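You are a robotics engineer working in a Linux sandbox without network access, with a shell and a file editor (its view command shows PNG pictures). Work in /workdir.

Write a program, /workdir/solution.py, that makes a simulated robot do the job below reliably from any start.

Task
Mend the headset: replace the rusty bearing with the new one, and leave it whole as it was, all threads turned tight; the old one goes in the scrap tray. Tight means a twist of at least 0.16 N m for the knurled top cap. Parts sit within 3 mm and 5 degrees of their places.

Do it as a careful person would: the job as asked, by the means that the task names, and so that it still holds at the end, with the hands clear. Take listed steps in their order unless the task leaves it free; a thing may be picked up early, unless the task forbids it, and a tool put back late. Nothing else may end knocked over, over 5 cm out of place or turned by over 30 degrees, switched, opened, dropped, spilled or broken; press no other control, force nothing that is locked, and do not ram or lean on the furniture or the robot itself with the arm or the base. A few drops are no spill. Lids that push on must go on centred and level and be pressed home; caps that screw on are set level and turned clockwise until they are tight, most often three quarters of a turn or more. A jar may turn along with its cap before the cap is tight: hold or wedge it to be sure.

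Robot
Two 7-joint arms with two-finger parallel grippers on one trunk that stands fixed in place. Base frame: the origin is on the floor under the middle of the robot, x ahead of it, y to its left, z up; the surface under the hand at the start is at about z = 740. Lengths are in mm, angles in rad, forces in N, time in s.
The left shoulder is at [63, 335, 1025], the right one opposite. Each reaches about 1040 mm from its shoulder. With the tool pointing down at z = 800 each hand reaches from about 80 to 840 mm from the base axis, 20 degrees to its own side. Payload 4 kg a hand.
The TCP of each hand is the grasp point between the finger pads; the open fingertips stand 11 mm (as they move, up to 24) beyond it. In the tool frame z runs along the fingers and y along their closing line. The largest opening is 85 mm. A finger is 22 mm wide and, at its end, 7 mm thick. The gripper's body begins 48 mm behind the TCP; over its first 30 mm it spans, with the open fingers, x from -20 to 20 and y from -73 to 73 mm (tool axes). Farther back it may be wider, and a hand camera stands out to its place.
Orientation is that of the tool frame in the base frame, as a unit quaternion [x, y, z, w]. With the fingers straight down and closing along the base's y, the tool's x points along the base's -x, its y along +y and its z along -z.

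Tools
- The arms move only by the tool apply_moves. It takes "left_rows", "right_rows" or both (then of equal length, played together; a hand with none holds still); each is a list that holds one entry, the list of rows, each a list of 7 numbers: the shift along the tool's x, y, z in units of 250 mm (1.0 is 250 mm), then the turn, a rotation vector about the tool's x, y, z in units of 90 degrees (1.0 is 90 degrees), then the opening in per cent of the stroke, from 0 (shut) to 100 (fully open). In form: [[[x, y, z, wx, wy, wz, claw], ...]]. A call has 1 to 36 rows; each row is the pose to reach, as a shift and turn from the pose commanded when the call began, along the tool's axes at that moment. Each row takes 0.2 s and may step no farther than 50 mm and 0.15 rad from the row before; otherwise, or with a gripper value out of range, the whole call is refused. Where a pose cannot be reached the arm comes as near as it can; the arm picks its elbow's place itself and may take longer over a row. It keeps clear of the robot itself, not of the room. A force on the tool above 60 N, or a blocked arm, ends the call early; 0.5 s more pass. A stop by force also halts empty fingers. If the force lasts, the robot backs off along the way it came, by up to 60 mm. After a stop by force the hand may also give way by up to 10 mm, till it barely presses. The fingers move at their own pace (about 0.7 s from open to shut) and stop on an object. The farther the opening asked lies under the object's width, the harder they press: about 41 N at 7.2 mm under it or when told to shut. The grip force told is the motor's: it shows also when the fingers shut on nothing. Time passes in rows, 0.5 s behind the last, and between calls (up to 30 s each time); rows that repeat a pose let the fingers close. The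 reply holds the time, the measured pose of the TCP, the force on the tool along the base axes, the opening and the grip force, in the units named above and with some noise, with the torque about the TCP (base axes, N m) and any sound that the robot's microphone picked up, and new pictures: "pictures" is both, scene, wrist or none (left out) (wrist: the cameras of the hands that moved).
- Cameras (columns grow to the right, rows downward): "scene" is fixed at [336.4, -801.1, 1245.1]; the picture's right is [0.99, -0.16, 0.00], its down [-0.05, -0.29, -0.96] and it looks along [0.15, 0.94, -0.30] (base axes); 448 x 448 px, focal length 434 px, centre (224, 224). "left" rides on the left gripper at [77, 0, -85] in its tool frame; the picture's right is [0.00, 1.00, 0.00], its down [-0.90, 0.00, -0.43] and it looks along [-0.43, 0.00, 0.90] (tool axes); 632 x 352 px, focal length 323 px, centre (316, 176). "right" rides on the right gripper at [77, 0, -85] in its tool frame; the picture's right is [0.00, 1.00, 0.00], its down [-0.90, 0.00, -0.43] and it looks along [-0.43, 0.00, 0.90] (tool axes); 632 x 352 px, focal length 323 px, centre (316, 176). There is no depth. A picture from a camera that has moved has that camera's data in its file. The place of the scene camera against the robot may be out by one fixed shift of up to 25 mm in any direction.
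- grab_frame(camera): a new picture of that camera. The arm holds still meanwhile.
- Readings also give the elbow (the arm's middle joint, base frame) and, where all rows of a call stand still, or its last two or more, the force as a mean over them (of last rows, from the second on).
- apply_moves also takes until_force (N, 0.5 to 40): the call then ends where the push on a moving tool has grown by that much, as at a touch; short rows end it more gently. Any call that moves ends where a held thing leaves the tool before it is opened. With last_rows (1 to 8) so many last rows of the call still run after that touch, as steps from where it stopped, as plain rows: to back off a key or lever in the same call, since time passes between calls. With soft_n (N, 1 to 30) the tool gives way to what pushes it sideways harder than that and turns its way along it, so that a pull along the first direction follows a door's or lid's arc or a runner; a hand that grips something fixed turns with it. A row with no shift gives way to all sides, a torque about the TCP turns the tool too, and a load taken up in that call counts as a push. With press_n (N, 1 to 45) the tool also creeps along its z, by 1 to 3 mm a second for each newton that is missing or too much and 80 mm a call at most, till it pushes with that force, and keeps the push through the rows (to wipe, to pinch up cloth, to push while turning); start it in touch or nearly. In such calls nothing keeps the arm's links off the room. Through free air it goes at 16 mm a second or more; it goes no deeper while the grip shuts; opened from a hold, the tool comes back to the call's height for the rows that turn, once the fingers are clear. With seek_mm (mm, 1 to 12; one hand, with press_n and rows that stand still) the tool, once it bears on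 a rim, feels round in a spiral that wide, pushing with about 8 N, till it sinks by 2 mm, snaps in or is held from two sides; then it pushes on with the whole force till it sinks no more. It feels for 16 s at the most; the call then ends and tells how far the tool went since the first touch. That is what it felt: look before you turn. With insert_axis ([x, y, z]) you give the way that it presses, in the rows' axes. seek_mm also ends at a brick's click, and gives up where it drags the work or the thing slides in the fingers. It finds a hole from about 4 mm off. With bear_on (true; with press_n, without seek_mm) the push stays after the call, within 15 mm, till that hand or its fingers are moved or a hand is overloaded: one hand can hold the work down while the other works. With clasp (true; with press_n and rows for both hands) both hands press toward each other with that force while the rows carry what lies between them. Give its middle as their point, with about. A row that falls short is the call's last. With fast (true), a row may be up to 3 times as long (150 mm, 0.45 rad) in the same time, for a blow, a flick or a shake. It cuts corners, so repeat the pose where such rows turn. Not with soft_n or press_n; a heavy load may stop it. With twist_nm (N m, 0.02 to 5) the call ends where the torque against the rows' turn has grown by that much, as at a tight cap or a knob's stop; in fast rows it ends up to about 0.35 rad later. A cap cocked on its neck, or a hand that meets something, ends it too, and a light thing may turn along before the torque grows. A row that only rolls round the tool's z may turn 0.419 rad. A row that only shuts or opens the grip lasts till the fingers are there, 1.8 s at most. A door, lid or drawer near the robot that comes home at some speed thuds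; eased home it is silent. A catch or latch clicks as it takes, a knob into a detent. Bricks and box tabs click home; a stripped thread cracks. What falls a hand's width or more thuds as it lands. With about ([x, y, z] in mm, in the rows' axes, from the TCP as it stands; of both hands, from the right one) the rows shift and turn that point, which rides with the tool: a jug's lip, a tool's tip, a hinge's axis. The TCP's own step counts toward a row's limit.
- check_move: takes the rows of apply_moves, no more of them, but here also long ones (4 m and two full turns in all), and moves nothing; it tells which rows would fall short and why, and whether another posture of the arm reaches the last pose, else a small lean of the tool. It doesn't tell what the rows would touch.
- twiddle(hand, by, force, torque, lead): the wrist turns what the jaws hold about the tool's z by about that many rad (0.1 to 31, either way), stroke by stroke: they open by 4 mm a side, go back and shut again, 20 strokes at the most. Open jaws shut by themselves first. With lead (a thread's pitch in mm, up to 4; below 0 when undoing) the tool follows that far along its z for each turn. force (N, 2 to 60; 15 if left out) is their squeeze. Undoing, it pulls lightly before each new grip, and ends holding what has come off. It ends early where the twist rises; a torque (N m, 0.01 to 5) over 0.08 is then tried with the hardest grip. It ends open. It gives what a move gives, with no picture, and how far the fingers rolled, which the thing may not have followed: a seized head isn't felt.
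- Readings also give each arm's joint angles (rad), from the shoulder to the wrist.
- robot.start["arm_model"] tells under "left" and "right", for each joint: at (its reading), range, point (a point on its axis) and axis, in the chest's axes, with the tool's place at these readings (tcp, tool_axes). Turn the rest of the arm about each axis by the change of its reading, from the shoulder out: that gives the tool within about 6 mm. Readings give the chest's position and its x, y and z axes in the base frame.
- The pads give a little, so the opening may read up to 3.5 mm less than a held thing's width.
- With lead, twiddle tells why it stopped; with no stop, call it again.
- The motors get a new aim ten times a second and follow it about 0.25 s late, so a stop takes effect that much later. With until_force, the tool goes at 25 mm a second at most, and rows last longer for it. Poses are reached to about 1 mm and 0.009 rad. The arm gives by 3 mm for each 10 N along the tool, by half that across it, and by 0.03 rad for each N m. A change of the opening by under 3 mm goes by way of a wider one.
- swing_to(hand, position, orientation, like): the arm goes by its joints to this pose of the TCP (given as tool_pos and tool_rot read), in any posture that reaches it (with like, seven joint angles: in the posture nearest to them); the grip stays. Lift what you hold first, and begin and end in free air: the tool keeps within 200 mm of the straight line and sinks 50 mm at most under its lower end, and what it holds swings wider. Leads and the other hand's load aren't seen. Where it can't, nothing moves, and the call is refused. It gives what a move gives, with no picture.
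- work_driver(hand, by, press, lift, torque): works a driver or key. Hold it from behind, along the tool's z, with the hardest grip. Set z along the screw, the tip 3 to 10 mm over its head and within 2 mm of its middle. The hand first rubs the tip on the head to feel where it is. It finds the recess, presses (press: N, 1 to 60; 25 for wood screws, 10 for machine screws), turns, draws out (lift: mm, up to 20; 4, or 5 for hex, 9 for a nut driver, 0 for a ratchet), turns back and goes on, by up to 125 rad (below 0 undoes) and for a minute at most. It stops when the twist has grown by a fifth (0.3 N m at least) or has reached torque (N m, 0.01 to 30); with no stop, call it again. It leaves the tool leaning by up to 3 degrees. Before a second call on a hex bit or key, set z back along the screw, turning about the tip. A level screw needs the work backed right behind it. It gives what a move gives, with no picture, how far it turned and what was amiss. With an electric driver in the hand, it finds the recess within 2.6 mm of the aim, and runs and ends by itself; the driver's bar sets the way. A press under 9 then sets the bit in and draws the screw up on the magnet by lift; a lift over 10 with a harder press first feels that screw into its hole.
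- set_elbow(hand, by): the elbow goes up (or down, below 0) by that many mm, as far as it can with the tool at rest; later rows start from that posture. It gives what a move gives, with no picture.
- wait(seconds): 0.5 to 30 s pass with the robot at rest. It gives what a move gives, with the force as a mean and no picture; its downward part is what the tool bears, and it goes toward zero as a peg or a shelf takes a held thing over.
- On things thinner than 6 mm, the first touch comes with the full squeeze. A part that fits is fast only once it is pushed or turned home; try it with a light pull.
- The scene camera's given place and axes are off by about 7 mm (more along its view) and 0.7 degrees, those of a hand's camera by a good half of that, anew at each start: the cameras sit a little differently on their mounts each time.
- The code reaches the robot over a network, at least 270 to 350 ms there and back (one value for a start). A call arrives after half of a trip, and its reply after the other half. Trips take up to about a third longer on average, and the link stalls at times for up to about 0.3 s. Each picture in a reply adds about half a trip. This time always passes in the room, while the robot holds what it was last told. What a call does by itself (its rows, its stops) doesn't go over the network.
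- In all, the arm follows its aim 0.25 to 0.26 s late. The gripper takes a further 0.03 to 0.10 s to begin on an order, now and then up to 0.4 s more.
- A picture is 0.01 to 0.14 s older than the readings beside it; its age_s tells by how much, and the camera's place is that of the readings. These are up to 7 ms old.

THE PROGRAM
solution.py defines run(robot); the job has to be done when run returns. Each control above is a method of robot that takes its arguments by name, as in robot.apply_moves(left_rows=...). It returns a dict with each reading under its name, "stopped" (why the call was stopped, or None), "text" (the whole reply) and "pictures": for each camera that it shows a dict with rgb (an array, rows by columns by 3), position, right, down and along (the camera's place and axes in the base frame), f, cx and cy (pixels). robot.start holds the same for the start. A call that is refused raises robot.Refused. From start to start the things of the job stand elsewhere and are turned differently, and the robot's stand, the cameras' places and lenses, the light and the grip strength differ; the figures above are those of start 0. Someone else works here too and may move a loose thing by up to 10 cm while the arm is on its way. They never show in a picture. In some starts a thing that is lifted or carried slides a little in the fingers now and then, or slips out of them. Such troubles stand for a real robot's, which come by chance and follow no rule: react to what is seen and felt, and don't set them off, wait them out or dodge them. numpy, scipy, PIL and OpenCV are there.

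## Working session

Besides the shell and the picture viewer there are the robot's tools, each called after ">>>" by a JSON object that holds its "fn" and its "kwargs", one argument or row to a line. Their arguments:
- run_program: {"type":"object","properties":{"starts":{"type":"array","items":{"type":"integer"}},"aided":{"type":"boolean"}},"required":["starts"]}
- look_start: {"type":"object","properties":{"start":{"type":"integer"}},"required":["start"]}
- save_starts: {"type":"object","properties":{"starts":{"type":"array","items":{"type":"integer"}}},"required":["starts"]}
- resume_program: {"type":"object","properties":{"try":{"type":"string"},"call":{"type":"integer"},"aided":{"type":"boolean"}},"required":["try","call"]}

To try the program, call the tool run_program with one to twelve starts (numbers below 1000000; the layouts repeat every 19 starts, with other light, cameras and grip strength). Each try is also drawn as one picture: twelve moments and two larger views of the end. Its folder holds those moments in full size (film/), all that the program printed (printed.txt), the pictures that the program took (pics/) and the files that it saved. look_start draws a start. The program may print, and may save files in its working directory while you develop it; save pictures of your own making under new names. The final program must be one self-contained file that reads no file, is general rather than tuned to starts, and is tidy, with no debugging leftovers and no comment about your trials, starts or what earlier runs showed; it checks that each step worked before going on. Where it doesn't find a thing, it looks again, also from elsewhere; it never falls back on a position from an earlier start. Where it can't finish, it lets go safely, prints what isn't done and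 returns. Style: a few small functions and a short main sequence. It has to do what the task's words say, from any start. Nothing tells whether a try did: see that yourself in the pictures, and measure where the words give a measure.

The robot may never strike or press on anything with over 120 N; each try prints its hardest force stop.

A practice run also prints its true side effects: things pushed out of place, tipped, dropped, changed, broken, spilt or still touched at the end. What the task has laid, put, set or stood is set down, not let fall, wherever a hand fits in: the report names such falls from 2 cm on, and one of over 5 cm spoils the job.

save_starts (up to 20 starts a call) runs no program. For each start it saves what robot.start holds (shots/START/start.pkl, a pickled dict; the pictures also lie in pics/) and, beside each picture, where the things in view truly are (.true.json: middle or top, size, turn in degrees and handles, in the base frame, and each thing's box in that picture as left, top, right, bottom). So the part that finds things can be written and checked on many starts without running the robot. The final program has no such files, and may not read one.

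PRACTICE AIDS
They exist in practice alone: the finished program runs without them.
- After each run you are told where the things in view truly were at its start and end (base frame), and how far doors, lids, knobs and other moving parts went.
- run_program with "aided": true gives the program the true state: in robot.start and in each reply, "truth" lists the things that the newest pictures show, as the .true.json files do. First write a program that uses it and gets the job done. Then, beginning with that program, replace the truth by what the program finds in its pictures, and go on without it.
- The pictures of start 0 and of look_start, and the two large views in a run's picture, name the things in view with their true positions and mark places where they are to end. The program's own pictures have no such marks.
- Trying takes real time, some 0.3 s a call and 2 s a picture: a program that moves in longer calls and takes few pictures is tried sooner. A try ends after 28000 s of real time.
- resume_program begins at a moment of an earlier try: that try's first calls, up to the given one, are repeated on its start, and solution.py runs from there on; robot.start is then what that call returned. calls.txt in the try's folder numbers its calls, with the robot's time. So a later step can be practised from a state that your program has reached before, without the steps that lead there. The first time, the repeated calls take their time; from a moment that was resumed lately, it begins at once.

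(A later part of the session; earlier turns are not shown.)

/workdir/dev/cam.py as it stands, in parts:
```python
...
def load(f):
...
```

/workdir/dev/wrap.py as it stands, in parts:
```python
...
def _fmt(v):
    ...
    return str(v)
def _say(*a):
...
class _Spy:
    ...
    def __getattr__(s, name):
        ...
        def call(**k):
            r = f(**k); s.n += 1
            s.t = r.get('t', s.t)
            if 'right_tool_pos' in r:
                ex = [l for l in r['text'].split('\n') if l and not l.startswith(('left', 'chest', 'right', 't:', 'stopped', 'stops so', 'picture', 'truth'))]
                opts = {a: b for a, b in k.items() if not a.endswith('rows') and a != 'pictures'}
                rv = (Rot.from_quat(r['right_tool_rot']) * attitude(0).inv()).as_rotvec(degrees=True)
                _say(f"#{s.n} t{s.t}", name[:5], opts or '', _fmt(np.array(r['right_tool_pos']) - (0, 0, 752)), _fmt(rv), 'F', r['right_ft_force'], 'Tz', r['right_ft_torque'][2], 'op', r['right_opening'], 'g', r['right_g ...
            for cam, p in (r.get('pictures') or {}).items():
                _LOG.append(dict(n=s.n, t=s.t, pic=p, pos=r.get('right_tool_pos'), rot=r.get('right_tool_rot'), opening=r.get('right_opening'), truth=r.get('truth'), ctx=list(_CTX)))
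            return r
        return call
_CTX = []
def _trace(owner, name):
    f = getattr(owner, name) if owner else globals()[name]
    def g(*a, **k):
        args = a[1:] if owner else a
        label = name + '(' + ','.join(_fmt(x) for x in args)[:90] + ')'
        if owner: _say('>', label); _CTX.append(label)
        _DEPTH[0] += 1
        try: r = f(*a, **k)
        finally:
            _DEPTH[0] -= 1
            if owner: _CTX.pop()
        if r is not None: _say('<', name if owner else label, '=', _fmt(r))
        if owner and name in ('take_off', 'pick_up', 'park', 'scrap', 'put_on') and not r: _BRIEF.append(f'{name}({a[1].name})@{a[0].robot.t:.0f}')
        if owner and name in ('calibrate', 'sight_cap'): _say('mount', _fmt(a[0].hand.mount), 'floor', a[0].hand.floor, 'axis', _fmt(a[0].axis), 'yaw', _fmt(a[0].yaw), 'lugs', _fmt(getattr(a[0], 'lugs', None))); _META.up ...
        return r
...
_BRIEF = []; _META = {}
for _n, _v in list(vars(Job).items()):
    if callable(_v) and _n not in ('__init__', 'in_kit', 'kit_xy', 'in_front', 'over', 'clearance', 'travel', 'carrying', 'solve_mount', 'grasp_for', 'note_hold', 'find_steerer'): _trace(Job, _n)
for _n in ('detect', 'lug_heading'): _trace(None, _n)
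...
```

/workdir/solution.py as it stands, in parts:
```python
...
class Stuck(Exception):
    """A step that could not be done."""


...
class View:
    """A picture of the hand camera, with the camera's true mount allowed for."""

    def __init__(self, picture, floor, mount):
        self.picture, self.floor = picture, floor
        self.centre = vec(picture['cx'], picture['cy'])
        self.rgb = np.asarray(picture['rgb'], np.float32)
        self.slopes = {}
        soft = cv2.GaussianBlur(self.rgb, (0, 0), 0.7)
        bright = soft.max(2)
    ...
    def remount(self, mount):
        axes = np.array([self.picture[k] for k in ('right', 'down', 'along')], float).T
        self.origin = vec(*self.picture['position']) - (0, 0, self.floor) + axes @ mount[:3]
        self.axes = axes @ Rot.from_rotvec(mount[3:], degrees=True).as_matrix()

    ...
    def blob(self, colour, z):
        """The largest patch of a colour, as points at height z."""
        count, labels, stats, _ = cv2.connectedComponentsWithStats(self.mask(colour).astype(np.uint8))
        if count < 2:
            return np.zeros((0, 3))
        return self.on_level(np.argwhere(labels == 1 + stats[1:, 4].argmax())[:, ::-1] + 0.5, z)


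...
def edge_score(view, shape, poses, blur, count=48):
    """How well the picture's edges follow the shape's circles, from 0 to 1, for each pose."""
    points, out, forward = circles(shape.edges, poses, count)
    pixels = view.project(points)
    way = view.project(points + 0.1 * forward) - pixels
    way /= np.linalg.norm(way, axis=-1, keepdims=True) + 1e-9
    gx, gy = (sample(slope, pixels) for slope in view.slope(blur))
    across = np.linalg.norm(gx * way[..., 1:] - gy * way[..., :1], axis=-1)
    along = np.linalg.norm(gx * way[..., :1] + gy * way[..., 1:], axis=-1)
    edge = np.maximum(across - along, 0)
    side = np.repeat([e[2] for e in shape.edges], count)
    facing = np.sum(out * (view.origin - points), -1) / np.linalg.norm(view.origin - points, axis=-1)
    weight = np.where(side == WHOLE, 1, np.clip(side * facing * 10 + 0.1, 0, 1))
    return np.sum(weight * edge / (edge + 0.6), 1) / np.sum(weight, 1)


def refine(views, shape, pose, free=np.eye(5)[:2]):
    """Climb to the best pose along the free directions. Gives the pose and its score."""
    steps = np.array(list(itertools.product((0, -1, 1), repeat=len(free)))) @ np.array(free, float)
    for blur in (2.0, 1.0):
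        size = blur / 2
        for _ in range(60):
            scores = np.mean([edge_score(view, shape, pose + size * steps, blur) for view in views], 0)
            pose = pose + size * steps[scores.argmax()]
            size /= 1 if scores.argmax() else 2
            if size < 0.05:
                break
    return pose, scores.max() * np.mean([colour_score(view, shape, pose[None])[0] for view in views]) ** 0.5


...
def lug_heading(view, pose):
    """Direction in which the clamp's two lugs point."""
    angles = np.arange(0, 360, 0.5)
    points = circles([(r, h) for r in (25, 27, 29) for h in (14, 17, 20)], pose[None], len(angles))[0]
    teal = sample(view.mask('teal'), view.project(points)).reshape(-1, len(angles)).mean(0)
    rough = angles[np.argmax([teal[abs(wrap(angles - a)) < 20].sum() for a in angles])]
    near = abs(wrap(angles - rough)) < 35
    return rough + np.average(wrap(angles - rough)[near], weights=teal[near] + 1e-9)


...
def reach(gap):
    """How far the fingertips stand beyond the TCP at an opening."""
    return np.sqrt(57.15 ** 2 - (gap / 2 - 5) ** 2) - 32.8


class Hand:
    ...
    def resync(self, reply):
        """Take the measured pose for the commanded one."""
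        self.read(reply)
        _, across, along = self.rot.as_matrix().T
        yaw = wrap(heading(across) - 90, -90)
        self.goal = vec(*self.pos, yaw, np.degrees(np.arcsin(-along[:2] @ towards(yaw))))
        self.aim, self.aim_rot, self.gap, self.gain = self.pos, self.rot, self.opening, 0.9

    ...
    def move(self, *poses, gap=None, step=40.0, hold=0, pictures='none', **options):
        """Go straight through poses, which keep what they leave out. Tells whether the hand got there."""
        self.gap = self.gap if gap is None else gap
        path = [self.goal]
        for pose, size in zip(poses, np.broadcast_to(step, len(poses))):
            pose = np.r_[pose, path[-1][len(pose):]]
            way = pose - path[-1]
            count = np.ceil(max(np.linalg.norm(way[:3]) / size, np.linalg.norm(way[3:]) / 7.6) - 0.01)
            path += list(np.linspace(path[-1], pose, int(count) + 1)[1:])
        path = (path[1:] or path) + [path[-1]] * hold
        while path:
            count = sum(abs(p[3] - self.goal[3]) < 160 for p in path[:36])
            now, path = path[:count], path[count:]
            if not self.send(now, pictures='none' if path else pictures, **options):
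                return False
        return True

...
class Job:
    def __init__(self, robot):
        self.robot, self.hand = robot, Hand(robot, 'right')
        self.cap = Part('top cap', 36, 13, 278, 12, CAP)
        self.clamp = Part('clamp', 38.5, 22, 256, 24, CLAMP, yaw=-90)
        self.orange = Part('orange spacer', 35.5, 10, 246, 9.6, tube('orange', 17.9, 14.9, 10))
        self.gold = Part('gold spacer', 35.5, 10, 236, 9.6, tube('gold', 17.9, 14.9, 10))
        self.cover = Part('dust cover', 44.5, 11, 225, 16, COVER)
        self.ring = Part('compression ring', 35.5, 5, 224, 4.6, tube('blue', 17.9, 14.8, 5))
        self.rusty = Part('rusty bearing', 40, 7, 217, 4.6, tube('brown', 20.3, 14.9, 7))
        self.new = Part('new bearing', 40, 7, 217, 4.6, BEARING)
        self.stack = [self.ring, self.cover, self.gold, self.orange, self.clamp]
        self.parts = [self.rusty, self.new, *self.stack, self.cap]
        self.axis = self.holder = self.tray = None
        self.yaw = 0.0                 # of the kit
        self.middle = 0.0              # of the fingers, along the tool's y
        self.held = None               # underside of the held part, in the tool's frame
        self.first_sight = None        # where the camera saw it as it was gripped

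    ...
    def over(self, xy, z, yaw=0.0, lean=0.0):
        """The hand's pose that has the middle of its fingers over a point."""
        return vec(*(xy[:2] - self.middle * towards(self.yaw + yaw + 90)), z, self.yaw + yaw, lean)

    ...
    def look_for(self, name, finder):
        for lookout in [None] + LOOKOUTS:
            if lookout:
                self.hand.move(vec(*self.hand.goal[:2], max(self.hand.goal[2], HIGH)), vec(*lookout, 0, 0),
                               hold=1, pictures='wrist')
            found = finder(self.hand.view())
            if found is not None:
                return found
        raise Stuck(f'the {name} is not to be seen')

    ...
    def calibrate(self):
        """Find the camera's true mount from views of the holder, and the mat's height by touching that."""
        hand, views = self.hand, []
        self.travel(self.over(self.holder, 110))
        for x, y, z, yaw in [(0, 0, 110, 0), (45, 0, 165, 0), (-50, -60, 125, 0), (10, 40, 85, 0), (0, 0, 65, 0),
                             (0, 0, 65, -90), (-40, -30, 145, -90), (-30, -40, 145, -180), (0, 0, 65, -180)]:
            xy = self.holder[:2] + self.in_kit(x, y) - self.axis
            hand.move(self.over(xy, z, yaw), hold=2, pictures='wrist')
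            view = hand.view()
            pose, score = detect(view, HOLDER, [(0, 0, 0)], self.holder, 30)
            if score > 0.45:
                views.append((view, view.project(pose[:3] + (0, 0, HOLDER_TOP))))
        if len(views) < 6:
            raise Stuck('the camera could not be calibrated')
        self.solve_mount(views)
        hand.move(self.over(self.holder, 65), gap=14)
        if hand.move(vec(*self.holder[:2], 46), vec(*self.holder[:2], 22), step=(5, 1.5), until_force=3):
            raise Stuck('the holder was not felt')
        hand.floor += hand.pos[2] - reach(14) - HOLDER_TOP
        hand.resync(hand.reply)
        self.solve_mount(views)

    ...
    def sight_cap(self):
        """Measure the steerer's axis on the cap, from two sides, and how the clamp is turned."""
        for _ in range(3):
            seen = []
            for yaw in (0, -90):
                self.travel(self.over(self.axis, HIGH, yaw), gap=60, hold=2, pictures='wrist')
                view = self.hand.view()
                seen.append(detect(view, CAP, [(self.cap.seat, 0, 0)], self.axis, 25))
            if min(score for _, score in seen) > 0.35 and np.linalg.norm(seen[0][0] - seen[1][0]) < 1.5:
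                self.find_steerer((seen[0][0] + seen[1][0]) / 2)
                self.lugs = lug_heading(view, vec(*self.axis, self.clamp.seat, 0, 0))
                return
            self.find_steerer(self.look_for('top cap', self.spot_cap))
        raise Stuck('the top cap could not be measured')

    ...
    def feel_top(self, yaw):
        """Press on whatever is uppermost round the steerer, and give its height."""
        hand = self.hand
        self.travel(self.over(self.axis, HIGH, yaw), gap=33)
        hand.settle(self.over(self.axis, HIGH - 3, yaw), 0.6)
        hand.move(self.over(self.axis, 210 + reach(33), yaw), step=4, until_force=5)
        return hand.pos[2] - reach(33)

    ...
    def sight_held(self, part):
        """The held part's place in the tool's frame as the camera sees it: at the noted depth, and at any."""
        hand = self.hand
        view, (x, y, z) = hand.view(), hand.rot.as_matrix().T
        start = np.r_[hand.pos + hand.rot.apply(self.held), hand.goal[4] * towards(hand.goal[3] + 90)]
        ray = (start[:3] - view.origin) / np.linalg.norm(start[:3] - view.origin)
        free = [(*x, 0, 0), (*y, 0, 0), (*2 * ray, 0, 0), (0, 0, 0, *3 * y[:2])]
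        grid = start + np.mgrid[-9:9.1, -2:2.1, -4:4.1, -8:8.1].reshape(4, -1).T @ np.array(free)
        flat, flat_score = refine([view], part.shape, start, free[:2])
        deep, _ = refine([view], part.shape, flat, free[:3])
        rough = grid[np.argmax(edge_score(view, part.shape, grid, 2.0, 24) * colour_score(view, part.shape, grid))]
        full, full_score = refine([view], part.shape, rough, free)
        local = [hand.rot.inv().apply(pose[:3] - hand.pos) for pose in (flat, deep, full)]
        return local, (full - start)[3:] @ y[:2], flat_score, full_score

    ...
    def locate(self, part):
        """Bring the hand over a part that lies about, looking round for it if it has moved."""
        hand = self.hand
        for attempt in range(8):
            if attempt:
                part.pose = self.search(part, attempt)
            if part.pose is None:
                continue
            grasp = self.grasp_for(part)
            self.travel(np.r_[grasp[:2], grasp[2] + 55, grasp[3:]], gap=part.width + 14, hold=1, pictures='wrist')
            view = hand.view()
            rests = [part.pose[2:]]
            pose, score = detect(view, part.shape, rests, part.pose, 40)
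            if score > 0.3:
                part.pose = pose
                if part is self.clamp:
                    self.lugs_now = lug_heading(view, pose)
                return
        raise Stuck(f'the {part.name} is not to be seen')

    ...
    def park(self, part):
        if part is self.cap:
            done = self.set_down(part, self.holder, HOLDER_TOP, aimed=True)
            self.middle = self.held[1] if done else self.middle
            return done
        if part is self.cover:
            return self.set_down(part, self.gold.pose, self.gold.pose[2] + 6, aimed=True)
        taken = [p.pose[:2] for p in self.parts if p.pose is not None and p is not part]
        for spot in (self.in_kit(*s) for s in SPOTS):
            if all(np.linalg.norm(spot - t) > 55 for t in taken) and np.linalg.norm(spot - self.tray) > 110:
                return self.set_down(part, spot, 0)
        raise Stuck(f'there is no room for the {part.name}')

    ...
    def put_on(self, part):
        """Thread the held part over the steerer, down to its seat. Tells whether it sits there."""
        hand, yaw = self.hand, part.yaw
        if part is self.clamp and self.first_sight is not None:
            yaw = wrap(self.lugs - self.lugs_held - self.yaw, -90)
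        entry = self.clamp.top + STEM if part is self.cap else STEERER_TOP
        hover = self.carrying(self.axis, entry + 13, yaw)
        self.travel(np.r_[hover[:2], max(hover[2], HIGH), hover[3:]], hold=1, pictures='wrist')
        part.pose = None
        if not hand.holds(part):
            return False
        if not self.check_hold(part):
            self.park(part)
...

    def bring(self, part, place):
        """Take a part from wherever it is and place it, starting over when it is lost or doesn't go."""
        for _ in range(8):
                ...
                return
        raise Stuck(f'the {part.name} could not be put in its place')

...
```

```bash
cd /workdir && ls runs/015_start1 runs/015_start1/film runs/011_start0 runs/011_start3 runs/010_start5 | head -90; python3 -c "
import pickle
M,L=pickle.load(open('runs/015_start1/log.pkl','rb'))
for t in L[5]['truth']+L[9]['truth']: print(t)
"
```

```text
runs/010_start5:
calls.txt
film
film.png
pics
printed.txt
solution.py

runs/011_start0:
calls.txt
film
film.png
pics
printed.txt
solution.py

runs/011_start3:
calls.txt
film
film.png
pics
printed.txt
solution.py

runs/015_start1:
calls.txt
film
film.png
log.pkl
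pics
printed.txt
solution.py
trace.txt

runs/015_start1/film:
00_0s.png
01_28s.png
02_53s.png
03_227s.png
04_267s.png
05_333s.png
06_391s.png
07_483s.png
08_569s.png
09_702s.png
10_823s.png
11_1020s.png
{'name': 'new bearing', 'centre': [366.0, -270.0, 765.0], 'size': [40.0, 40.0, 7.0], 'yaw': -90.0, 'tilt': 0, 'foot_top_z': [762.0, 769.0]}
{'name': 'black dust cover', 'centre': [551.0, -139.0, 982.0], 'size': [44.0, 44.0, 11.0], 'yaw': -90.0, 'tilt': 0, 'foot_top_z': [977.0, 988.0]}
{'name': 'gold steerer spacer', 'centre': [551.0, -139.0, 993.0], 'size': [35.0, 35.0, 10.0], 'yaw': -90.0, 'tilt': 0, 'foot_top_z': [988.0, 998.0]}
{'name': 'orange steerer spacer', 'centre': [551.0, -139.0, 1003.0], 'size': [35.0, 35.0, 10.0], 'yaw': -90.0, 'tilt': 0, 'foot_top_z': [998.0, 1008.0]}
{'name': 'teal collar clamp', 'centre': [551.0, -133.0, 1019.0], 'size': [50.0, 38.0, 22.0], 'yaw': -90.0, 'tilt': 0, 'foot_top_z': [1008.0, 1030.0]}
{'name': 'knurled top cap', 'centre': [551.0, -139.0, 1031.0], 'size': [36.0, 36.0, 23.0], 'yaw': -90.0, 'tilt': 0, 'foot_top_z': [1020.0, 1043.0]}
{'name': 'rusty bearing', 'centre': [551.0, -139.0, 972.0], 'size': [40.0, 40.0, 7.0], 'yaw': -90.0, 'tilt': 0, 'foot_top_z': [969.0, 976.0]}
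{'name': 'scrap tray', 'top': [381.0, 200.0, 756.0], 'size': [110.0, 80.0], 'yaw': 90.0}
{'name': 'grease pot', 'centre': [626.0, -505.0, 762.0], 'size': [53.0, 53.0, 45.0], 'yaw': -100.0, 'tilt': 0, 'foot_top_z': [740.0, 785.0]}
{'name': 'headset kit board', 'centre': [466.0, 30.0, 800.0], 'size': [880.0, 320.0, 119.0], 'yaw': -90.0, 'tilt': 0, 'foot_top_z': [740.0, 859.0]}
{'name': 'threadlock dropper', 'centre': [726.0, -510.0, 779.0], 'size': [29.0, 29.0, 78.0], 'yaw': 90.0, 'tilt': 0, 'foot_top_z': [740.0, 818.0]}
{'name': 'purple scooter frame', 'centre': [551.0, 163.0, 890.0], 'size': [652.0, 102.0, 276.0], 'yaw': -90.0, 'tilt': 0, 'foot_top_z': [752.0, 1028.0]}
{'name': 'purple stunt peg', 'centre': [816.0, -510.0, 765.0], 'size': [35.0, 35.0, 50.0], 'yaw': 90.0, 'tilt': 0, 'foot_top_z': [740.0, 790.0]}
{'name': 'new bearing', 'centre': [366.0, -270.0, 765.0], 'size': [40.0, 40.0, 7.0], 'yaw': -90.0, 'tilt': 0, 'foot_top_z': [762.0, 769.0]}
{'name': 'black dust cover', 'centre': [551.0, -139.0, 982.0], 'size': [44.0, 44.0, 11.0], 'yaw': -90.0, 'tilt': 0, 'foot_top_z': [977.0, 988.0]}
{'name': 'gold steerer spacer', 'centre': [551.0, -139.0, 993.0], 'size': [35.0, 35.0, 10.0], 'yaw': -90.0, 'tilt': 0, 'foot_top_z': [988.0, 998.0]}
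{'name': 'orange steerer spacer', 'centre': [551.0, -139.0, 1003.0], 'size': [35.0, 35.0, 10.0], 'yaw': -90.0, 'tilt': 0, 'foot_top_z': [998.0, 1008.0]}
{'name': 'teal collar clamp', 'centre': [551.0, -133.0, 1019.0], 'size': [50.0, 38.0, 22.0], 'yaw': -90.0, 'tilt': 0, 'foot_top_z': [1008.0, 1030.0]}
{'name': 'knurled top cap', 'centre': [551.0, -139.0, 1031.0], 'size': [36.0, 36.0, 23.0], 'yaw': -90.0, 'tilt': 0, 'foot_top_z': [1020.0, 1043.0]}
{'name': 'rusty bearing', 'centre': [551.0, -139.0, 972.0], 'size': [40.0, 40.0, 7.0], 'yaw': -90.0, 'tilt': 0, 'foot_top_z': [969.0, 976.0]}
{'name': 'scrap tray', 'top': [381.0, 200.0, 756.0], 'size': [110.0, 80.0], 'yaw': 90.0}
{'name': 'purple scooter frame', 'centre': [551.0, 163.0, 890.0], 'size': [652.0, 102.0, 276.0], 'yaw': -90.0, 'tilt': 0, 'foot_top_z': [752.0, 1028.0]}
{'name': 'headset kit board', 'centre': [466.0, 30.0, 800.0], 'size': [880.0, 320.0, 119.0], 'yaw': -90.0, 'tilt': 0, 'foot_top_z': [740.0, 859.0]}
```

```bash
cd /workdir && for d in runs/010_start0 runs/010_start3 runs/010_start5 runs/011_start0 runs/011_start3 runs/011_start5; do echo == $d; wc -l $d/printed.txt; ls $d/pics | wc -l; done; head -c 2500 runs/011_start0/printed.txt; echo; sed -n 1,80p runs/011_start0/solution.py | head -5; grep -n "def run" -A45 runs/011_start0/solution.py | head -80
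```

```text
== runs/010_start0
73 runs/010_start0/printed.txt
246
== runs/010_start3
18 runs/010_start3/printed.txt
136
== runs/010_start5
25 runs/010_start5/printed.txt
156
== runs/011_start0
16 runs/011_start0/printed.txt
98
== runs/011_start3
21 runs/011_start3/printed.txt
150
== runs/011_start5
25 runs/011_start5/printed.txt
124
tw t 79.3 [ 601.6  -89.6 1055.9] [ 0.1  0.3 10.1] F [-0.5  0.5  0.1] op 53.7  ['fingers rolled: -9.617', 'strokes: 5']
tw t 151.1 [ 601.4  -89.3 1058.4] [-0.7  0.   9.8] F [-1.   0.1 -0.1] op 53.7  ['fingers rolled: -12.566', 'strokes: 5']
tw t 170.8 [ 600.1  -89.6 1064.5] [-0.6  0.   9.6] F [ 0.1  0.5 -0.2] op 36.2 it has come off its thread and is still held ['fingers rolled: -3.142', 'strokes: 2']
cap 7 36.2 [ -0.3   0.  -24.5] 0
cap 98 0.0 [ -4.5  39.8 -66.6] 34
LOST
park t 302.4 [ 580.9 -250.6  776.2] [  0.1  -0.1 -90. ] F [ 1.  -0.8 -0.4] op 37.7 stopped in row 15 (right hand): the force on the tool changed by as mu 
orange 6 34.7 [ -1.1  -0.3 -18.7] 0
orange 23 0.0 [  -2.4 -124.7  -72.1] 0
LOST
park t 375.1 [ 421.  -304.4  775.3] [-0.3  0.   0. ] F [-0.1 -0.6  0.5] op 34.7 stopped in row 15 (right hand): the force on the tool changed by as mu 
dust 6 44.0 [ 0.1  0.2 -2.5] 0
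dust 61 44.0 [ 0.  -0.2  3. ] 0
dust 108 43.6 [-0.6  0.   9. ] 0
park t 563.6 [ 421.5 -305.1  774. ] [ 0.  -0.1  0. ] F [-0.4 -1.1 -0.4] op 43.7 stopped in row 18 (right hand): the force on the tool changed by as mu 
{'name': 'black dust cover', 'centre': [421.0, -305.0, 763.0], 'size': [44.0, 44.0, 11.0], 'yaw': -90.0, 'tilt': 0, 'foot_top_z': [758.0, 769.0]}

import numpy as np, cv2
from scipy.spatial.transform import Rotation as Rot

def down(yaw=0.0):
    return Rot.from_euler('z', yaw, degrees=True) * Rot.from_quat([0, 1, 0, 0])
59:def run(robot):
60-    h = Hand(robot, 'right'); l = Hand(robot, 'left')
61-    l.move(V(250,520,1250))
62-    B = np.array(find(robot.start,'new bearing')['centre']); X,Y = B[0]+185.2, B[1]+130.3
63-    def snap(name):
64-        r=robot.grab_frame(camera='right'); t=find(r,name); return t
65-    def test(name,w,T):
66-        last=None; t0=h.r['t']
67-        while h.r['t']<t0+T:
68-            h.move(V(X-130,Y+200,830),V(X-130,Y,830),V(X-130,Y+200,830),V(X-130,Y,830),step=30,pictures='wrist')
69-            t=find(h.r,name); d=np.round(t['centre']-h.pos,1) if t else None
70-            if last is None or d is None or np.abs(d-last).max()>1.6 or h.opening<w-3:
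71-                print(name, round(h.r['t']-t0), h.opening, d, t and t['tilt']); last=d
72-            if h.opening<w-3: print('LOST'); return False
73-        return True
74-    def take(w,zt,yaw=0):
75-        h.move(V(*h.aim[:2],max(h.aim[2],830)),V(X-130,Y,830),V(X-130,Y,1080),rot=down(yaw),gap=w+14) if h.aim[2]<1000 else None
76-        h.move(V(X,Y,1085),rot=down(yaw),gap=w+14); h.settle([X,Y,1075],down(yaw)); h.settle([X,Y,zt+reach(w)],down(yaw)); h.grip(0)
77-    def off():
78-        h.move(V(X,Y,1075),step=15); h.move(V(X-130,Y,1075),V(X-130,Y,830))
79-    def park(p,w,z=800):
80-        h.move(V(*p,830),V(*p,z)); h.settle([*p,z]); h.move(V(*p,z-36),step=2,until_force=3); h.show('park'); h.grip(w+14); h.move(h.aim+[0,0,50],pictures='wrist')
81-    take(36,1031)
82-    for i in range(6):
83-        h.resync(robot.twiddle(hand='right', by=-31, lead=-1.0, force=30)); h.show('tw')
84-        if h.opening<40: break
85-    h.gap=0; h.move(h.aim+[0,0,25],step=8); h.move(V(X-130,Y,1090),rot=down(0)); h.move(V(X-130,Y,830))
86-    if test('cap',36,150): park([X-105,Y-130],36,808)
87-    take(38,1009,-90); off(); park([X-20,Y-160],38)
88-    take(35,998.5); off()
89-    if test('orange',35,150): park([X-100,Y-215],35)
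90-    take(35,988.5); off(); park([X-180,Y-215],35)
91-    take(44,972); off()
92-    if test('dust',44,150): park([X-180,Y-215],44,805)
93-    print(snap('dust'))
```

View /workdir/runs/015_start1/film.png

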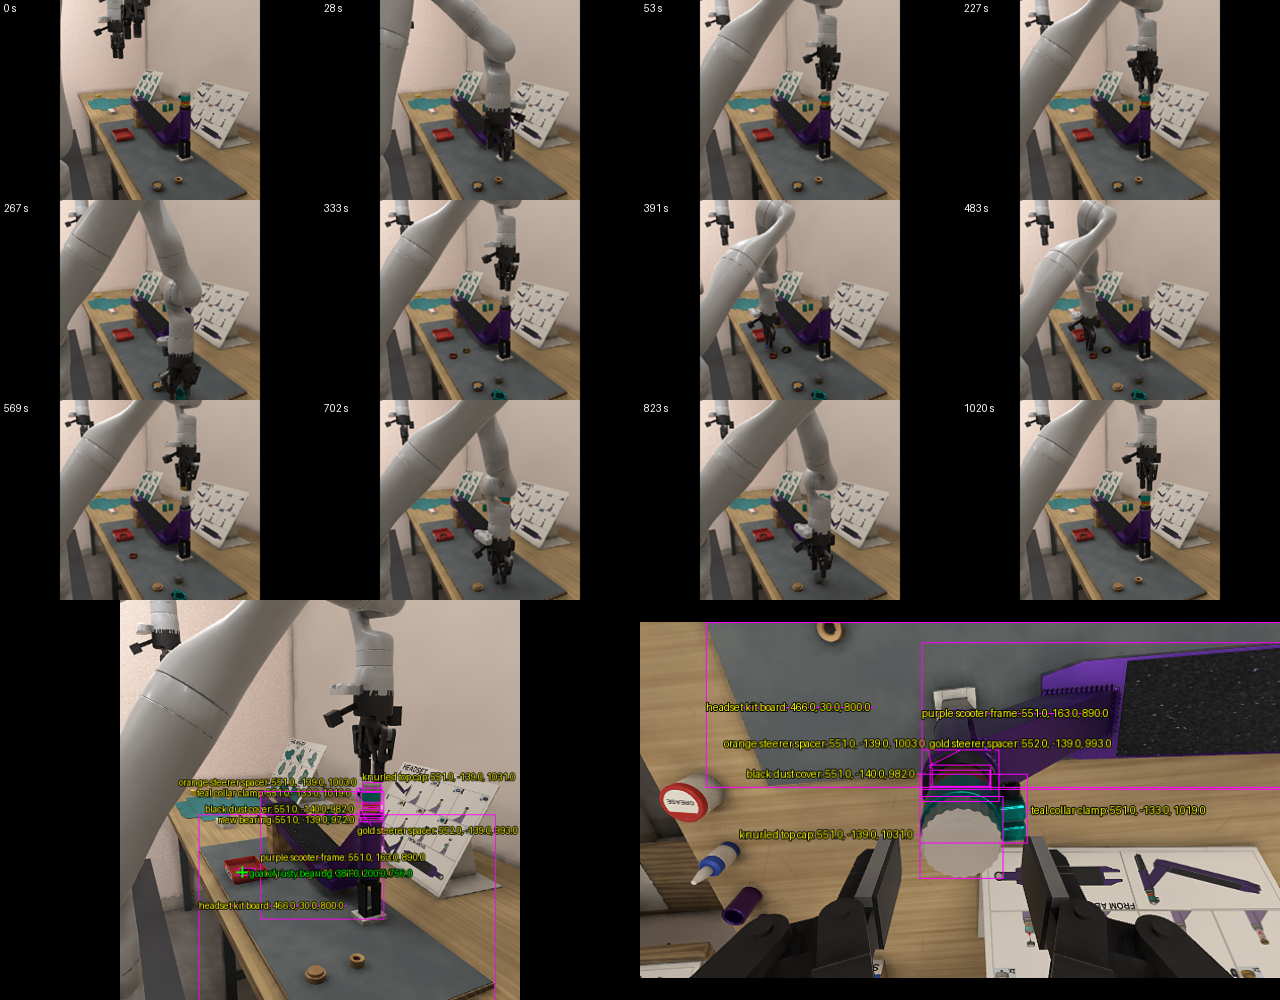

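```bash
cd /workdir && for d in runs/010_start0 runs/010_start3 runs/010_start5 runs/011_start3 runs/011_start5; do echo == $d; grep -v "^tw\|^park\|^{" $d/printed.txt | cut -c1-110 | head -24; done
```

```text
== runs/010_start0
lift z=774.6 F=-0.7 31.1 open 39.9 gf 40.4 [  0.5  -0.2 -19.6] 0 
LOST 34.5 [436.4 110.4 900.4]
   T new bearing [437.0, 16.0, 755.0] [40.0, 40.0, 7.0] -90.0 0 [752.0, 759.0]
lift z=776.0 F=0.3 49.7 open 0.0 gf 33.1 [-44.5  42.2 -26. ] 0 stopped in row 3 (right hand): the held thing l
LOST 52.7 [435.9 109.7 900.9]
   T new bearing [392.0, 59.0, 755.0] [40.0, 40.0, 7.0] -90.0 0 [752.0, 759.0]
lift z=867.5 F=-0.5 68.2 open 0.0 gf 30.7 [ -27.2  -31.4 -117.6] 0 
LOST 69.8 [435.3 110.2 900. ]
   T new bearing [392.0, 59.0, 755.0] [40.0, 40.0, 7.0] -90.0 0 [752.0, 759.0]
lift z=864.9 F=0.4 85.5 open 0.0 gf 30.2 [ -27.2  -31.7 -131.5] 0 
LOST 86.9 [435.8 109.6 899.5]
   T new bearing [392.0, 59.0, 755.0] [40.0, 40.0, 7.0] -90.0 0 [752.0, 759.0]
lift z=866.0 F=0.1 101.5 open 0.0 gf 32.8 [ -26.9  -30.4 -111. ] 0 
LOST 103.1 [435.4 110.2 901.2]
   T new bearing [392.0, 59.0, 755.0] [40.0, 40.0, 7.0] -90.0 0 [752.0, 759.0]
lift z=864.1 F=0.0 117.9 open 0.0 gf 26.6 [ -27.5  -29.6 -118.7] 0 
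LOST 119.4 [436.  110.9 899.5]
   T new bearing [392.0, 59.0, 755.0] [40.0, 40.0, 7.0] -90.0 0 [752.0, 759.0]
lift z=866.7 F=0.5 134.7 open 0.1 gf 32.5 [ -27.5  -32.  -131.8] 0 
LOST 136.1 [436.3 109.3 899.3]
   T new bearing [392.0, 59.0, 755.0] [40.0, 40.0, 7.0] -90.0 0 [752.0, 759.0]
lift z=863.6 F=-0.5 151.2 open 0.0 gf 30.6 [ -27.3  -29.4 -117.1] 0 
LOST 152.7 [435.1 110.2 900.8]
   T new bearing [392.0, 59.0, 755.0] [40.0, 40.0, 7.0] -90.0 0 [752.0, 759.0]
== runs/010_start3
lift z=774.8 F=-0.9 29.9 open 40.1 gf 33.0 [  0.    0.2 -19.4] 0 
LOST 32.4 [486.1 100.9 894.5]
   T new bearing [486.0, 7.0, 755.0] [40.0, 40.0, 7.0] -90.0 0 [752.0, 759.0]
lift z=774.8 F=-0.1 46.6 open 40.0 gf 33.6 [ -0.4   0.  -19.2] 0 
LOST 73.5 [484.   62.7 882.2]
   T new bearing [486.0, -48.0, 755.0] [40.0, 40.0, 7.0] -90.0 0 [752.0, 759.0]
lift z=774.6 F=0.6 88.7 open 40.0 gf 33.7 [  1.1   0.1 -18.8] 1 
lift z=774.5 F=0.0 190.6 open 40.0 gf 33.6 [ -0.3   0.  -19.3] 0 
LOST 229.8 [ 486.5 -116.3 1075.8]
   T new bearing [483.0, -25.0, 755.0] [40.0, 40.0, 7.0] -90.0 0 [752.0, 759.0]
lift z=774.8 F=-1.0 243.9 open 39.9 gf 33.9 [ -0.2   0.4 -19. ] 0 
LOST 282.8 [ 484.3 -121.  1082.6]
   T new bearing [485.0, -97.0, 755.0] [40.0, 40.0, 7.0] -90.0 0 [752.0, 759.0]
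lift z=774.6 F=0.0 293.6 open 40.2 gf 33.2 [  0.4   0.5 -18.7] 0 
lift z=774.5 F=-1.1 399.0 open 40.4 gf 33.6 [ -0.2  -0.1 -19.1] 0 
LOST 430.6 [ 486.8  -61.2 1034.7]
   T new bearing [486.0, 32.0, 755.0] [40.0, 40.0, 7.0] -90.0 0 [752.0, 759.0]
end 431.8
== runs/010_start5
lift z=774.5 F=0.3 34.4 open 39.9 gf 27.7 [ -0.3   0.1 -19.4] 0 
0 42.5 open 39.9 gf 27.4 [ -0.1   0.5 -21.2] 0 
LOST 60.2 [ 485.7 -169.2  829.7]
   T new bearing [488.0, -169.0, 755.0] [40.0, 40.0, 7.0] -90.0 0 [752.0, 759.0]
lift z=774.7 F=0.2 76.6 open 40.1 gf 28.0 [ -0.8  -0.2 -19.3] 0 
LOST 107.7 [ 487.  -169.7 1080.3]
   T new bearing [488.0, -133.0, 755.0] [40.0, 40.0, 7.0] -90.0 0 [752.0, 759.0]
lift z=774.8 F=-1.1 122.1 open 39.8 gf 27.7 [  0.2  -0.2 -18.4] 0 
LOST 124.7 [485.3  60.1 899. ]
   T new bearing [485.0, -4.0, 755.0] [40.0, 40.0, 7.0] -90.0 0 [752.0, 759.0]
lift z=774.4 F=0.0 140.8 open 39.6 gf 27.7 [  0.   -0.2 -19. ] 0 
LOST 164.9 [ 487.  -169.1  953.6]
   T new bearing [486.0, -204.0, 755.0] [40.0, 40.0, 7.0] 93.0 180 [752.0, 759.0]
lift z=774.8 F=0.3 176.2 open 40.6 gf 27.1 [  0.2   0.4 -18.9] 180 
LOST 180.4 [487.5  53.8 904.2]
   T new bearing [486.0, 67.0, 755.0] [40.0, 40.0, 7.0] 91.0 180 [752.0, 759.0]
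lift z=775.2 F=0.7 197.2 open 40.4 gf 27.4 [ -0.4   0.4 -19.8] 180 
LOST 244.6 [487.1 -52.7 989. ]
   T new bearing [485.0, 48.0, 755.0] [40.0, 40.0, 7.0] 90.0 180 [752.0, 759.0]
lift z=774.6 F=0.6 256.9 open 39.9 gf 28.2 [  0.7   0.2 -18.6] 180 
LOST 261.8 [ 486.8 -171.1 1082.1]
   T new bearing [485.0, -177.0, 755.0] [40.0, 40.0, 7.0] 91.0 180 [752.0, 759.0]
lift z=774.6 F=0.4 274.0 open 40.4 gf 28.1 [  0.5  -0.3 -18.6] 180 
lift z=774.8 F=-0.7 380.1 open 40.3 gf 27.7 [  0.1  -0.1 -19.4] 180 
== runs/011_start3
cap 6 36.3 [  0.4  -0.5 -25.5] 0
cap 139 0.0 [ -0.1 -14.8 -66.6] 34
LOST
orange 6 34.5 [ -0.7  -0.3 -17.6] 0
orange 13 34.5 [ -1.1  -0.1 -13. ] 0
orange 26 34.4 [-0.9 -0.1 -8.6] 0
orange 80 34.4 [-0.8  0.3 -4.7] 0
orange 107 34.4 [-1.2  0.4 -2. ] 0
orange 146 34.4 [-1.2 -0.2  0.6] 0
dust 6 44.4 [ -0.9  -0.2 -10.8] 0
dust 27 44.4 [-0.8 -0.5 -8. ] 0
dust 86 44.1 [-0.8  0.   1.2] 0
dust 99 44.1 [-1.4 -0.2  8. ] 0
== runs/011_start5
cap 6 35.4 [  0.8  -0.5 -25.6] 0
cap 53 0.0 [  1.7  69.4 -66.9] 0
LOST
orange 6 34.6 [ -0.2   0.3 -16. ] 0
orange 13 34.6 [  1.4  -0.2 -20.5] 0
orange 20 34.6 [  0.2   0.4 -18.2] 0
orange 33 34.6 [  0.5  -0.2 -15.4] 0
orange 40 34.2 [  0.5   0.4 -12. ] 0
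orange 47 34.2 [ 0.6  0.2 -9.7] 0
orange 80 34.2 [ 0.3  0.3 -7.4] 0
orange 107 34.2 [ 0.6 -0.5 -5.5] 0
dust 6 44.2 [ -0.6  -0.1 -11.8] 1
dust 47 44.2 [-3.3 -0.1 -7.6] 1
dust 53 44.0 [-3.  -0.3 -4. ] 0
dust 93 44.0 [-3.7 -0.1 -1.2] 0
dust 101 44.0 [-2.9 -0.5  4.5] 0
dust 121 44.0 [-3.7  0.4  6.6] 0
```

```bash
cd /workdir && cat dev/m.py; ls runs/010_start5/pics | sed -n '120,156p' | grep png | tr '\n' ' '; echo; ls runs/011_start0/pics | grep png | tr '\n' ' '; echo; ls runs/011_start3/pics | grep png | head -30 | tr '\n' ' '
```

```text
import sys,cv2,numpy as np,glob
# m.py out cols scale files...
out,cols,sc=sys.argv[1],int(sys.argv[2]),float(sys.argv[3])
ims=[]
for f in sys.argv[4:]:
    crop=None
    if '@' in f: f,c=f.split('@'); crop=list(map(int,c.split(',')))
    im=cv2.imread(f)
    if crop: im=im[crop[1]:crop[3],crop[0]:crop[2]]
    im=cv2.resize(im,None,fx=sc,fy=sc,interpolation=cv2.INTER_CUBIC if sc>1 else cv2.INTER_AREA)
    cv2.putText(im,f.split('/')[-1][:-4],(4,14),0,0.5,(0,255,255),1)
    ims.append(im)
H=max(i.shape[0] for i in ims);W=max(i.shape[1] for i in ims)
ims=[cv2.copyMakeBorder(i,0,H-i.shape[0],0,W-i.shape[1],0) for i in ims]
while len(ims)%cols: ims.append(np.zeros_like(ims[0]))
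cv2.imwrite(out,np.vstack([np.hstack(ims[i:i+cols]) for i in range(0,len(ims),cols)]))
184_right.png 187_right.png 191_right.png 194_right.png 197_right.png 201_right.png 206_right.png 206_scene.png 214_right.png 217_right.png 221_right.png 224_right.png 227_right.png 231_right.png 234_right.png 238_right.png 241_right.png 244_right.png 248_right.png 
000_left.png 000_right.png 000_scene.png 024_right.png 026_right.png 027_right.png 029_right.png 030_right.png 032_right.png 033_right.png 035_right.png 036_right.png 038_right.png 039_right.png 041_right.png 042_right.png 043_right.png 045_right.png 063_right.png 075_right.png 076_right.png 077_right.png 079_right.png 098_right.png 112_right.png 114_right.png 115_right.png 116_right.png 117_right.png 119_right.png 120_right.png 121_right.png 122_right.png 124_right.png 125_right.png 126_right.png 127_right.png 129_right.png 130_right.png 131_right.png 132_right.png 134_right.png 135_right.png 136_right.png 137_right.png 138_right.png 140_right.png 147_right.png 148_right.png 
000_left.png 000_right.png 000_scene.png 023_right.png 025_right.png 026_right.png 028_right.png 029_right.png 031_right.png 032_right.png 034_right.png 035_right.png 037_right.png 038_right.png 040_right.png 041_right.png 043_right.png 044_right.png 045_right.png 047_right.png 048_right.png 049_right.png 051_right.png 052_right.png 074_right.png 089_right.png 090_right.png 092_right.png 093_right.png 094_right.png 
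```

```bash
cd /workdir && cp dev/main.py dev/v1.py && cat > dev/main.py <<'EOF'
"""Swap the rusty bearing of a scooter headset, guided by the right hand's camera and by touch.

Lengths are in mm and angles in degrees. Heights count from the top of the kit's mat.
The pose of a part is (x, y, z, tilt about x, tilt about y) of the middle of its underside;
that of a hand is (x, y, z, yaw, lean about the closing line).
"""
import itertools
from dataclasses import dataclass, field

import cv2
import numpy as np
from scipy.optimize import least_squares
from scipy.spatial.transform import Rotation as Rot

BENCH, TRAY_FLOOR, PEDESTAL, HOLDER_TOP, STEERER_TOP = -12, 4, 10, 14, 276
LOW, HIGH = 70, 325                # heights at which the hand travels
YAW = -20                          # of the working hand, clear of the wrist's stop
STEM, THREAD = 10, 4               # lengths of the cap's stem, and of the part of it that screws in
TIGHT = 0.16                       # N m

# In the kit's frame: the steerer is the origin, and the deck runs along y.
HOLDER_BEARING = -128.8            # direction in which the cap's holder stands
LANE = (-130, 0)                   # free column in which the hand goes up and down
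MEETING = (-165, 90)               # where the hands meet
SPOTS = [(-150, -210), (-180, 120), (-115, 120), (-180, 185), (-200, -50), (-205, 30), (-80, -205)]
FRAME = [(0, 0, 0, 26, 280), (0, 0, 70, 26, 215), (0, 70, 140, 26, 165), (0, 150, 560, 54, 95)]  # x, y from, y to, radius, top
LOOKOUTS = [(-200, 0, 210, YAW), (-190, -190, 210, YAW), (-190, 230, 210, YAW), (30, -130, HIGH, -250),
            (40, 90, HIGH, -110), (-260, 0, 300, YAW), (-60, -150, HIGH, -90), (-100, 250, HIGH, -200)]

# Balls round the hand, in the tool's frame: x, y, z, radius.
HAND = np.array([(0, s * 30, 15, 10) for s in (-1, 1)] + [(0, s * 45, -45, 20) for s in (-1, 1)]
                + [(0, 0, -z, 45) for z in (100, 160, 220, 280)] + [(77, s * 20, -95, 25) for s in (-1, 1)])

# Ranges of hue, saturation and brightness (that of the mat is 1).
COLOURS = dict(wood=(20, 45, 0.3, 0.7, 0.8, 3), red=(-12, 9, 0.5, 1, 0.7, 4), teal=(150, 195, 0.4, 1, 0.3, 4),
               orange=(10, 27, 0.62, 1, 0.9, 4), gold=(29, 52, 0.56, 1, 0.8, 4), blue=(205, 238, 0.35, 1, 0.4, 4),
               brown=(5, 30, 0.25, 0.7, 0.25, 1.25), black=(-30, 330, 0, 0.45, 0, 0.62),
               steel=(-30, 330, 0, 0.36, 0, 9), light=(-30, 330, 0, 0.3, 1.15, 9))

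WHOLE, NEAR, FAR = 0, 1, -1        # the half of a circle that shows, as seen from the camera


class Stuck(Exception):
    """A step that could not be done."""


@dataclass
class Shape:
    colour: str
    face: tuple                    # radius and height of a circle that has the colour
    edges: list                    # radius, height and visible half of each sharp circle


@dataclass(eq=False)
class Part:
    name: str
    width: float
    height: float
    seat: float                    # height of its underside in the headset
    bite: float                    # how far below its top the fingertips can reach there
    shape: Shape
    reverse: Shape = None          # its looks upside down, where those differ
    pose: np.ndarray = None        # where it is known to lie, off the steerer
    flipped: bool = False
    missed: list = field(default_factory=list)  # grasps that did not get it

    @property
    def top(self):
        return self.seat + self.height

    @property
    def looks(self):
        return self.reverse if self.flipped else self.shape


def tube(colour, outer, inner, height):
    return Shape(colour, ((outer + inner) / 2, height),
                 [(outer, height - 0.5, FAR), (outer, 0.5, NEAR), (inner, height - 0.5, NEAR), (inner, 0.5, FAR)])


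HOLDER = Shape('wood', (9.5, 14), [(13, 14, WHOLE), (5.85, 12.5, WHOLE)])
STEERER = Shape('steel', (9, 0), [(13.5, -0.5, WHOLE), (3.7, -0.5, WHOLE)])
CAP = Shape('light', (12, 13), [(17.6, 13, WHOLE)])
CAP_REVERSE = Shape('light', (12, 13), [(17.6, 13, WHOLE), (3, 23, WHOLE)])
CLAMP = Shape('teal', (17.2, 22), [(19.1, 21, FAR), (15.1, 21.5, WHOLE), (14.9, 0.5, FAR)])
COVER = Shape('black', (19, 8), [(22.7, 0.5, NEAR), (22.7, 6, FAR), (14.8, 10.5, NEAR), (14.8, 4.5, FAR)])
COVER_REVERSE = Shape('black', (19, 8), [(22.7, 5, NEAR), (22.7, 10.5, FAR), (14.8, 6.5, NEAR), (14.8, 0.5, FAR)])
BEARING = Shape('steel', (17.6, 7), [(18.85, 7, WHOLE), (16.5, 7, WHOLE), (14.85, 6.5, NEAR), (20.2, 6.5, FAR)])
BEARING_REVERSE = tube('steel', 20.2, 14.85, 7)


def vec(*values):
    return np.array(values, float)


def wrap(angle, middle=0.0):
    return (angle - middle + 180) % 360 - 180 + middle


def heading(way):
    return np.degrees(np.arctan2(way[1], way[0]))


def towards(angle):
    return vec(np.cos(np.radians(angle)), np.sin(np.radians(angle)))


def apart(a, b):
    """Distance on the level between points or poses."""
    return np.linalg.norm(a[..., :2] - b[..., :2], axis=-1)


def near(point, radius):
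    return lambda poses: apart(poses, point) < radius


def raised(pose, z):
    return np.r_[pose[:2], max(pose[2], z), pose[3:]]


def tilt_of(poses):
    tilts = np.asarray(poses)[..., 3:]
    return Rot.from_rotvec(np.concatenate([tilts, 0 * tilts[..., :1]], -1), degrees=True)


# ---------------------------------------------------------------- seeing

class View:
    """A picture of the hand camera, with the camera's true mount allowed for."""

    def __init__(self, picture, floor, mount):
        self.picture, self.floor = picture, floor
        self.centre = vec(picture['cx'], picture['cy'])
        self.rgb = np.asarray(picture['rgb'], np.float32)
        self.slopes, self.masks = {}, {}
        soft = cv2.GaussianBlur(self.rgb, (0, 0), 0.7)
        bright = soft.max(2)
        grey = soft[(soft.min(2) > 0.75 * bright) & (bright > 55) & (bright < 135)]
        self.hsv = cv2.cvtColor(soft / (np.median(grey, 0) if len(grey) else np.float32(90)), cv2.COLOR_RGB2HSV)
        self.hsv[..., 0] = wrap(self.hsv[..., 0], 150)
        self.remount(mount)

    def remount(self, mount):
        axes = np.array([self.picture[k] for k in ('right', 'down', 'along')], float).T
        self.origin = vec(*self.picture['position']) - (0, 0, self.floor) + axes @ mount[:3]
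        self.axes = axes @ Rot.from_rotvec(mount[3:], degrees=True).as_matrix()

    def project(self, points):
        d = (points - self.origin) @ self.axes
        return d[..., :2] / np.maximum(d[..., 2:], 1) * self.picture['f'] + self.centre

    def on_level(self, pixels, z):
        rays = np.c_[(pixels - self.centre) / self.picture['f'], np.ones(len(pixels))] @ self.axes.T
        return self.origin + rays * (z - self.origin[2]) / np.minimum(rays[:, 2:], -0.05)

    def mask(self, colour):
        if colour not in self.masks:
            low, high = np.reshape(COLOURS[colour], (3, 2)).T
            self.masks[colour] = np.all((self.hsv >= low) & (self.hsv <= high), 2).astype(np.float32)
        return self.masks[colour]

    def slope(self, blur):
        if blur not in self.slopes:
            soft = cv2.GaussianBlur(np.sqrt(self.rgb + 4), (0, 0), blur)
            self.slopes[blur] = [cv2.Sobel(soft, cv2.CV_32F, dx, 1 - dx) * blur / 8 for dx in (1, 0)]
        return self.slopes[blur]

    def blob(self, colour, z):
        """The largest patch of a colour, as points at height z."""
        count, labels, stats, _ = cv2.connectedComponentsWithStats(self.mask(colour).astype(np.uint8))
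        if count < 2:
            return np.zeros((0, 3))
        return self.on_level(np.argwhere(labels == 1 + stats[1:, 4].argmax())[:, ::-1] + 0.5, z)


def sample(image, pixels):
    pixels = (pixels - 0.5).astype(np.float32)
    return np.concatenate([cv2.remap(image, pixels[i:i + 30000], None, cv2.INTER_LINEAR)
                           for i in range(0, len(pixels), 30000)])


def circles(sizes, poses, count):
    """Points, outward and forward directions of circles (radius, height) on a part at each pose."""
    out = np.tile(np.c_[towards(np.arange(count) * 360 / count).T, np.zeros(count)], (len(sizes), 1))
    radius, height = np.repeat([size[:2] for size in sizes], count, 0).T
    turn = tilt_of(poses).as_matrix().transpose(0, 2, 1)
    points = out * radius[:, None] + np.outer(height, (0, 0, 1))
    return points @ turn + poses[:, None, :3], out @ turn, np.cross((0, 0, 1), out) @ turn


def colour_score(view, shape, poses):
    return sample(view.mask(shape.colour), view.project(circles([shape.face], poses, 16)[0])).mean(1)


def edge_score(view, shape, poses, blur, count=48):
    """How well the picture's edges follow the shape's circles, from 0 to 1, for each pose."""
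    points, out, forward = circles(shape.edges, poses, count)
    pixels = view.project(points)
    way = view.project(points + 0.1 * forward) - pixels
    way /= np.linalg.norm(way, axis=-1, keepdims=True) + 1e-9
    gx, gy = (sample(slope, pixels) for slope in view.slope(blur))
    across = np.linalg.norm(gx * way[..., 1:] - gy * way[..., :1], axis=-1)
    along = np.linalg.norm(gx * way[..., :1] + gy * way[..., 1:], axis=-1)
    edge = np.maximum(across - along, 0)
    side = np.repeat([e[2] for e in shape.edges], count)
    facing = np.sum(out * (view.origin - points), -1) / np.linalg.norm(view.origin - points, axis=-1)
    weight = np.where(side == WHOLE, 1, np.clip(side * facing * 10 + 0.1, 0, 1))
    return np.sum(weight * edge / (edge + 0.6), 1) / np.sum(weight, 1)


def refine(views, shape, pose, free=np.eye(5)[:2]):
    """Climb to the best pose along the free directions. Gives the pose and its score."""
    steps = np.array(list(itertools.product((0, -1, 1), repeat=len(free)))) @ np.array(free, float)
    for blur in (2.0, 1.0):
        size = blur / 2
        for _ in range(60):
            scores = np.mean([edge_score(view, shape, pose + size * steps, blur) for view in views], 0)
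            pose = pose + size * steps[scores.argmax()]
            size /= 1 if scores.argmax() else 2
            if size < 0.05:
                break
    return pose, scores.max() * np.mean([colour_score(view, shape, pose[None])[0] for view in views]) ** 0.5


def detect(views, shape, rest, where):
    """The best pose of a shape in pictures, and its score. Its rest is a height and two tilts."""
    view, best = views[-1], (None, 0.0)
    pixels = np.mgrid[0:view.rgb.shape[1]:2, 0:view.rgb.shape[0]:2].reshape(2, -1).T
    poses = np.c_[view.on_level(pixels, rest[0]), np.tile(rest[1:], (len(pixels), 1))]
    poses = poses[where(poses)]
    if len(poses):
        poses = poses[colour_score(view, shape, poses) > 0.35]
    if len(poses):
        scores = np.concatenate([edge_score(view, shape, some, 2.0, 20)
                                 for some in np.array_split(poses, len(poses) // 4000 + 1)])
        floor = scores.max() * 0.7
        for _ in range(4):
            if scores.max() > floor:
                pose = poses[scores.argmax()]
                best = max(best, refine(views, shape, pose), key=lambda found: found[1])
                scores[apart(poses, pose) < 4] = 0
    return best


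def lug_heading(view, pose):
    """Direction in which the clamp's two lugs point."""
    angles = np.arange(0, 360, 0.5)
    points = circles([(r, h) for r in (25, 27, 29) for h in (14, 17, 20)], pose[None], len(angles))[0]
    teal = sample(view.mask('teal'), view.project(points)).reshape(-1, len(angles)).mean(0)
    rough = angles[np.argmax([teal[abs(wrap(angles - a)) < 20].sum() for a in angles])]
    close = abs(wrap(angles - rough)) < 35
    return rough + np.average(wrap(angles - rough)[close], weights=teal[close] + 1e-9)


def spot_tray(view):
    red = view.blob('red', 15)
    if len(red) < 500:
        return None
    middle, sides, _ = cv2.minAreaRect(red[:, :2].astype(np.float32))
    return vec(*middle) if 75 < min(sides) < 125 and 100 < max(sides) < 160 else None


# ---------------------------------------------------------------- moving

def attitude(yaw, lean=0.0):
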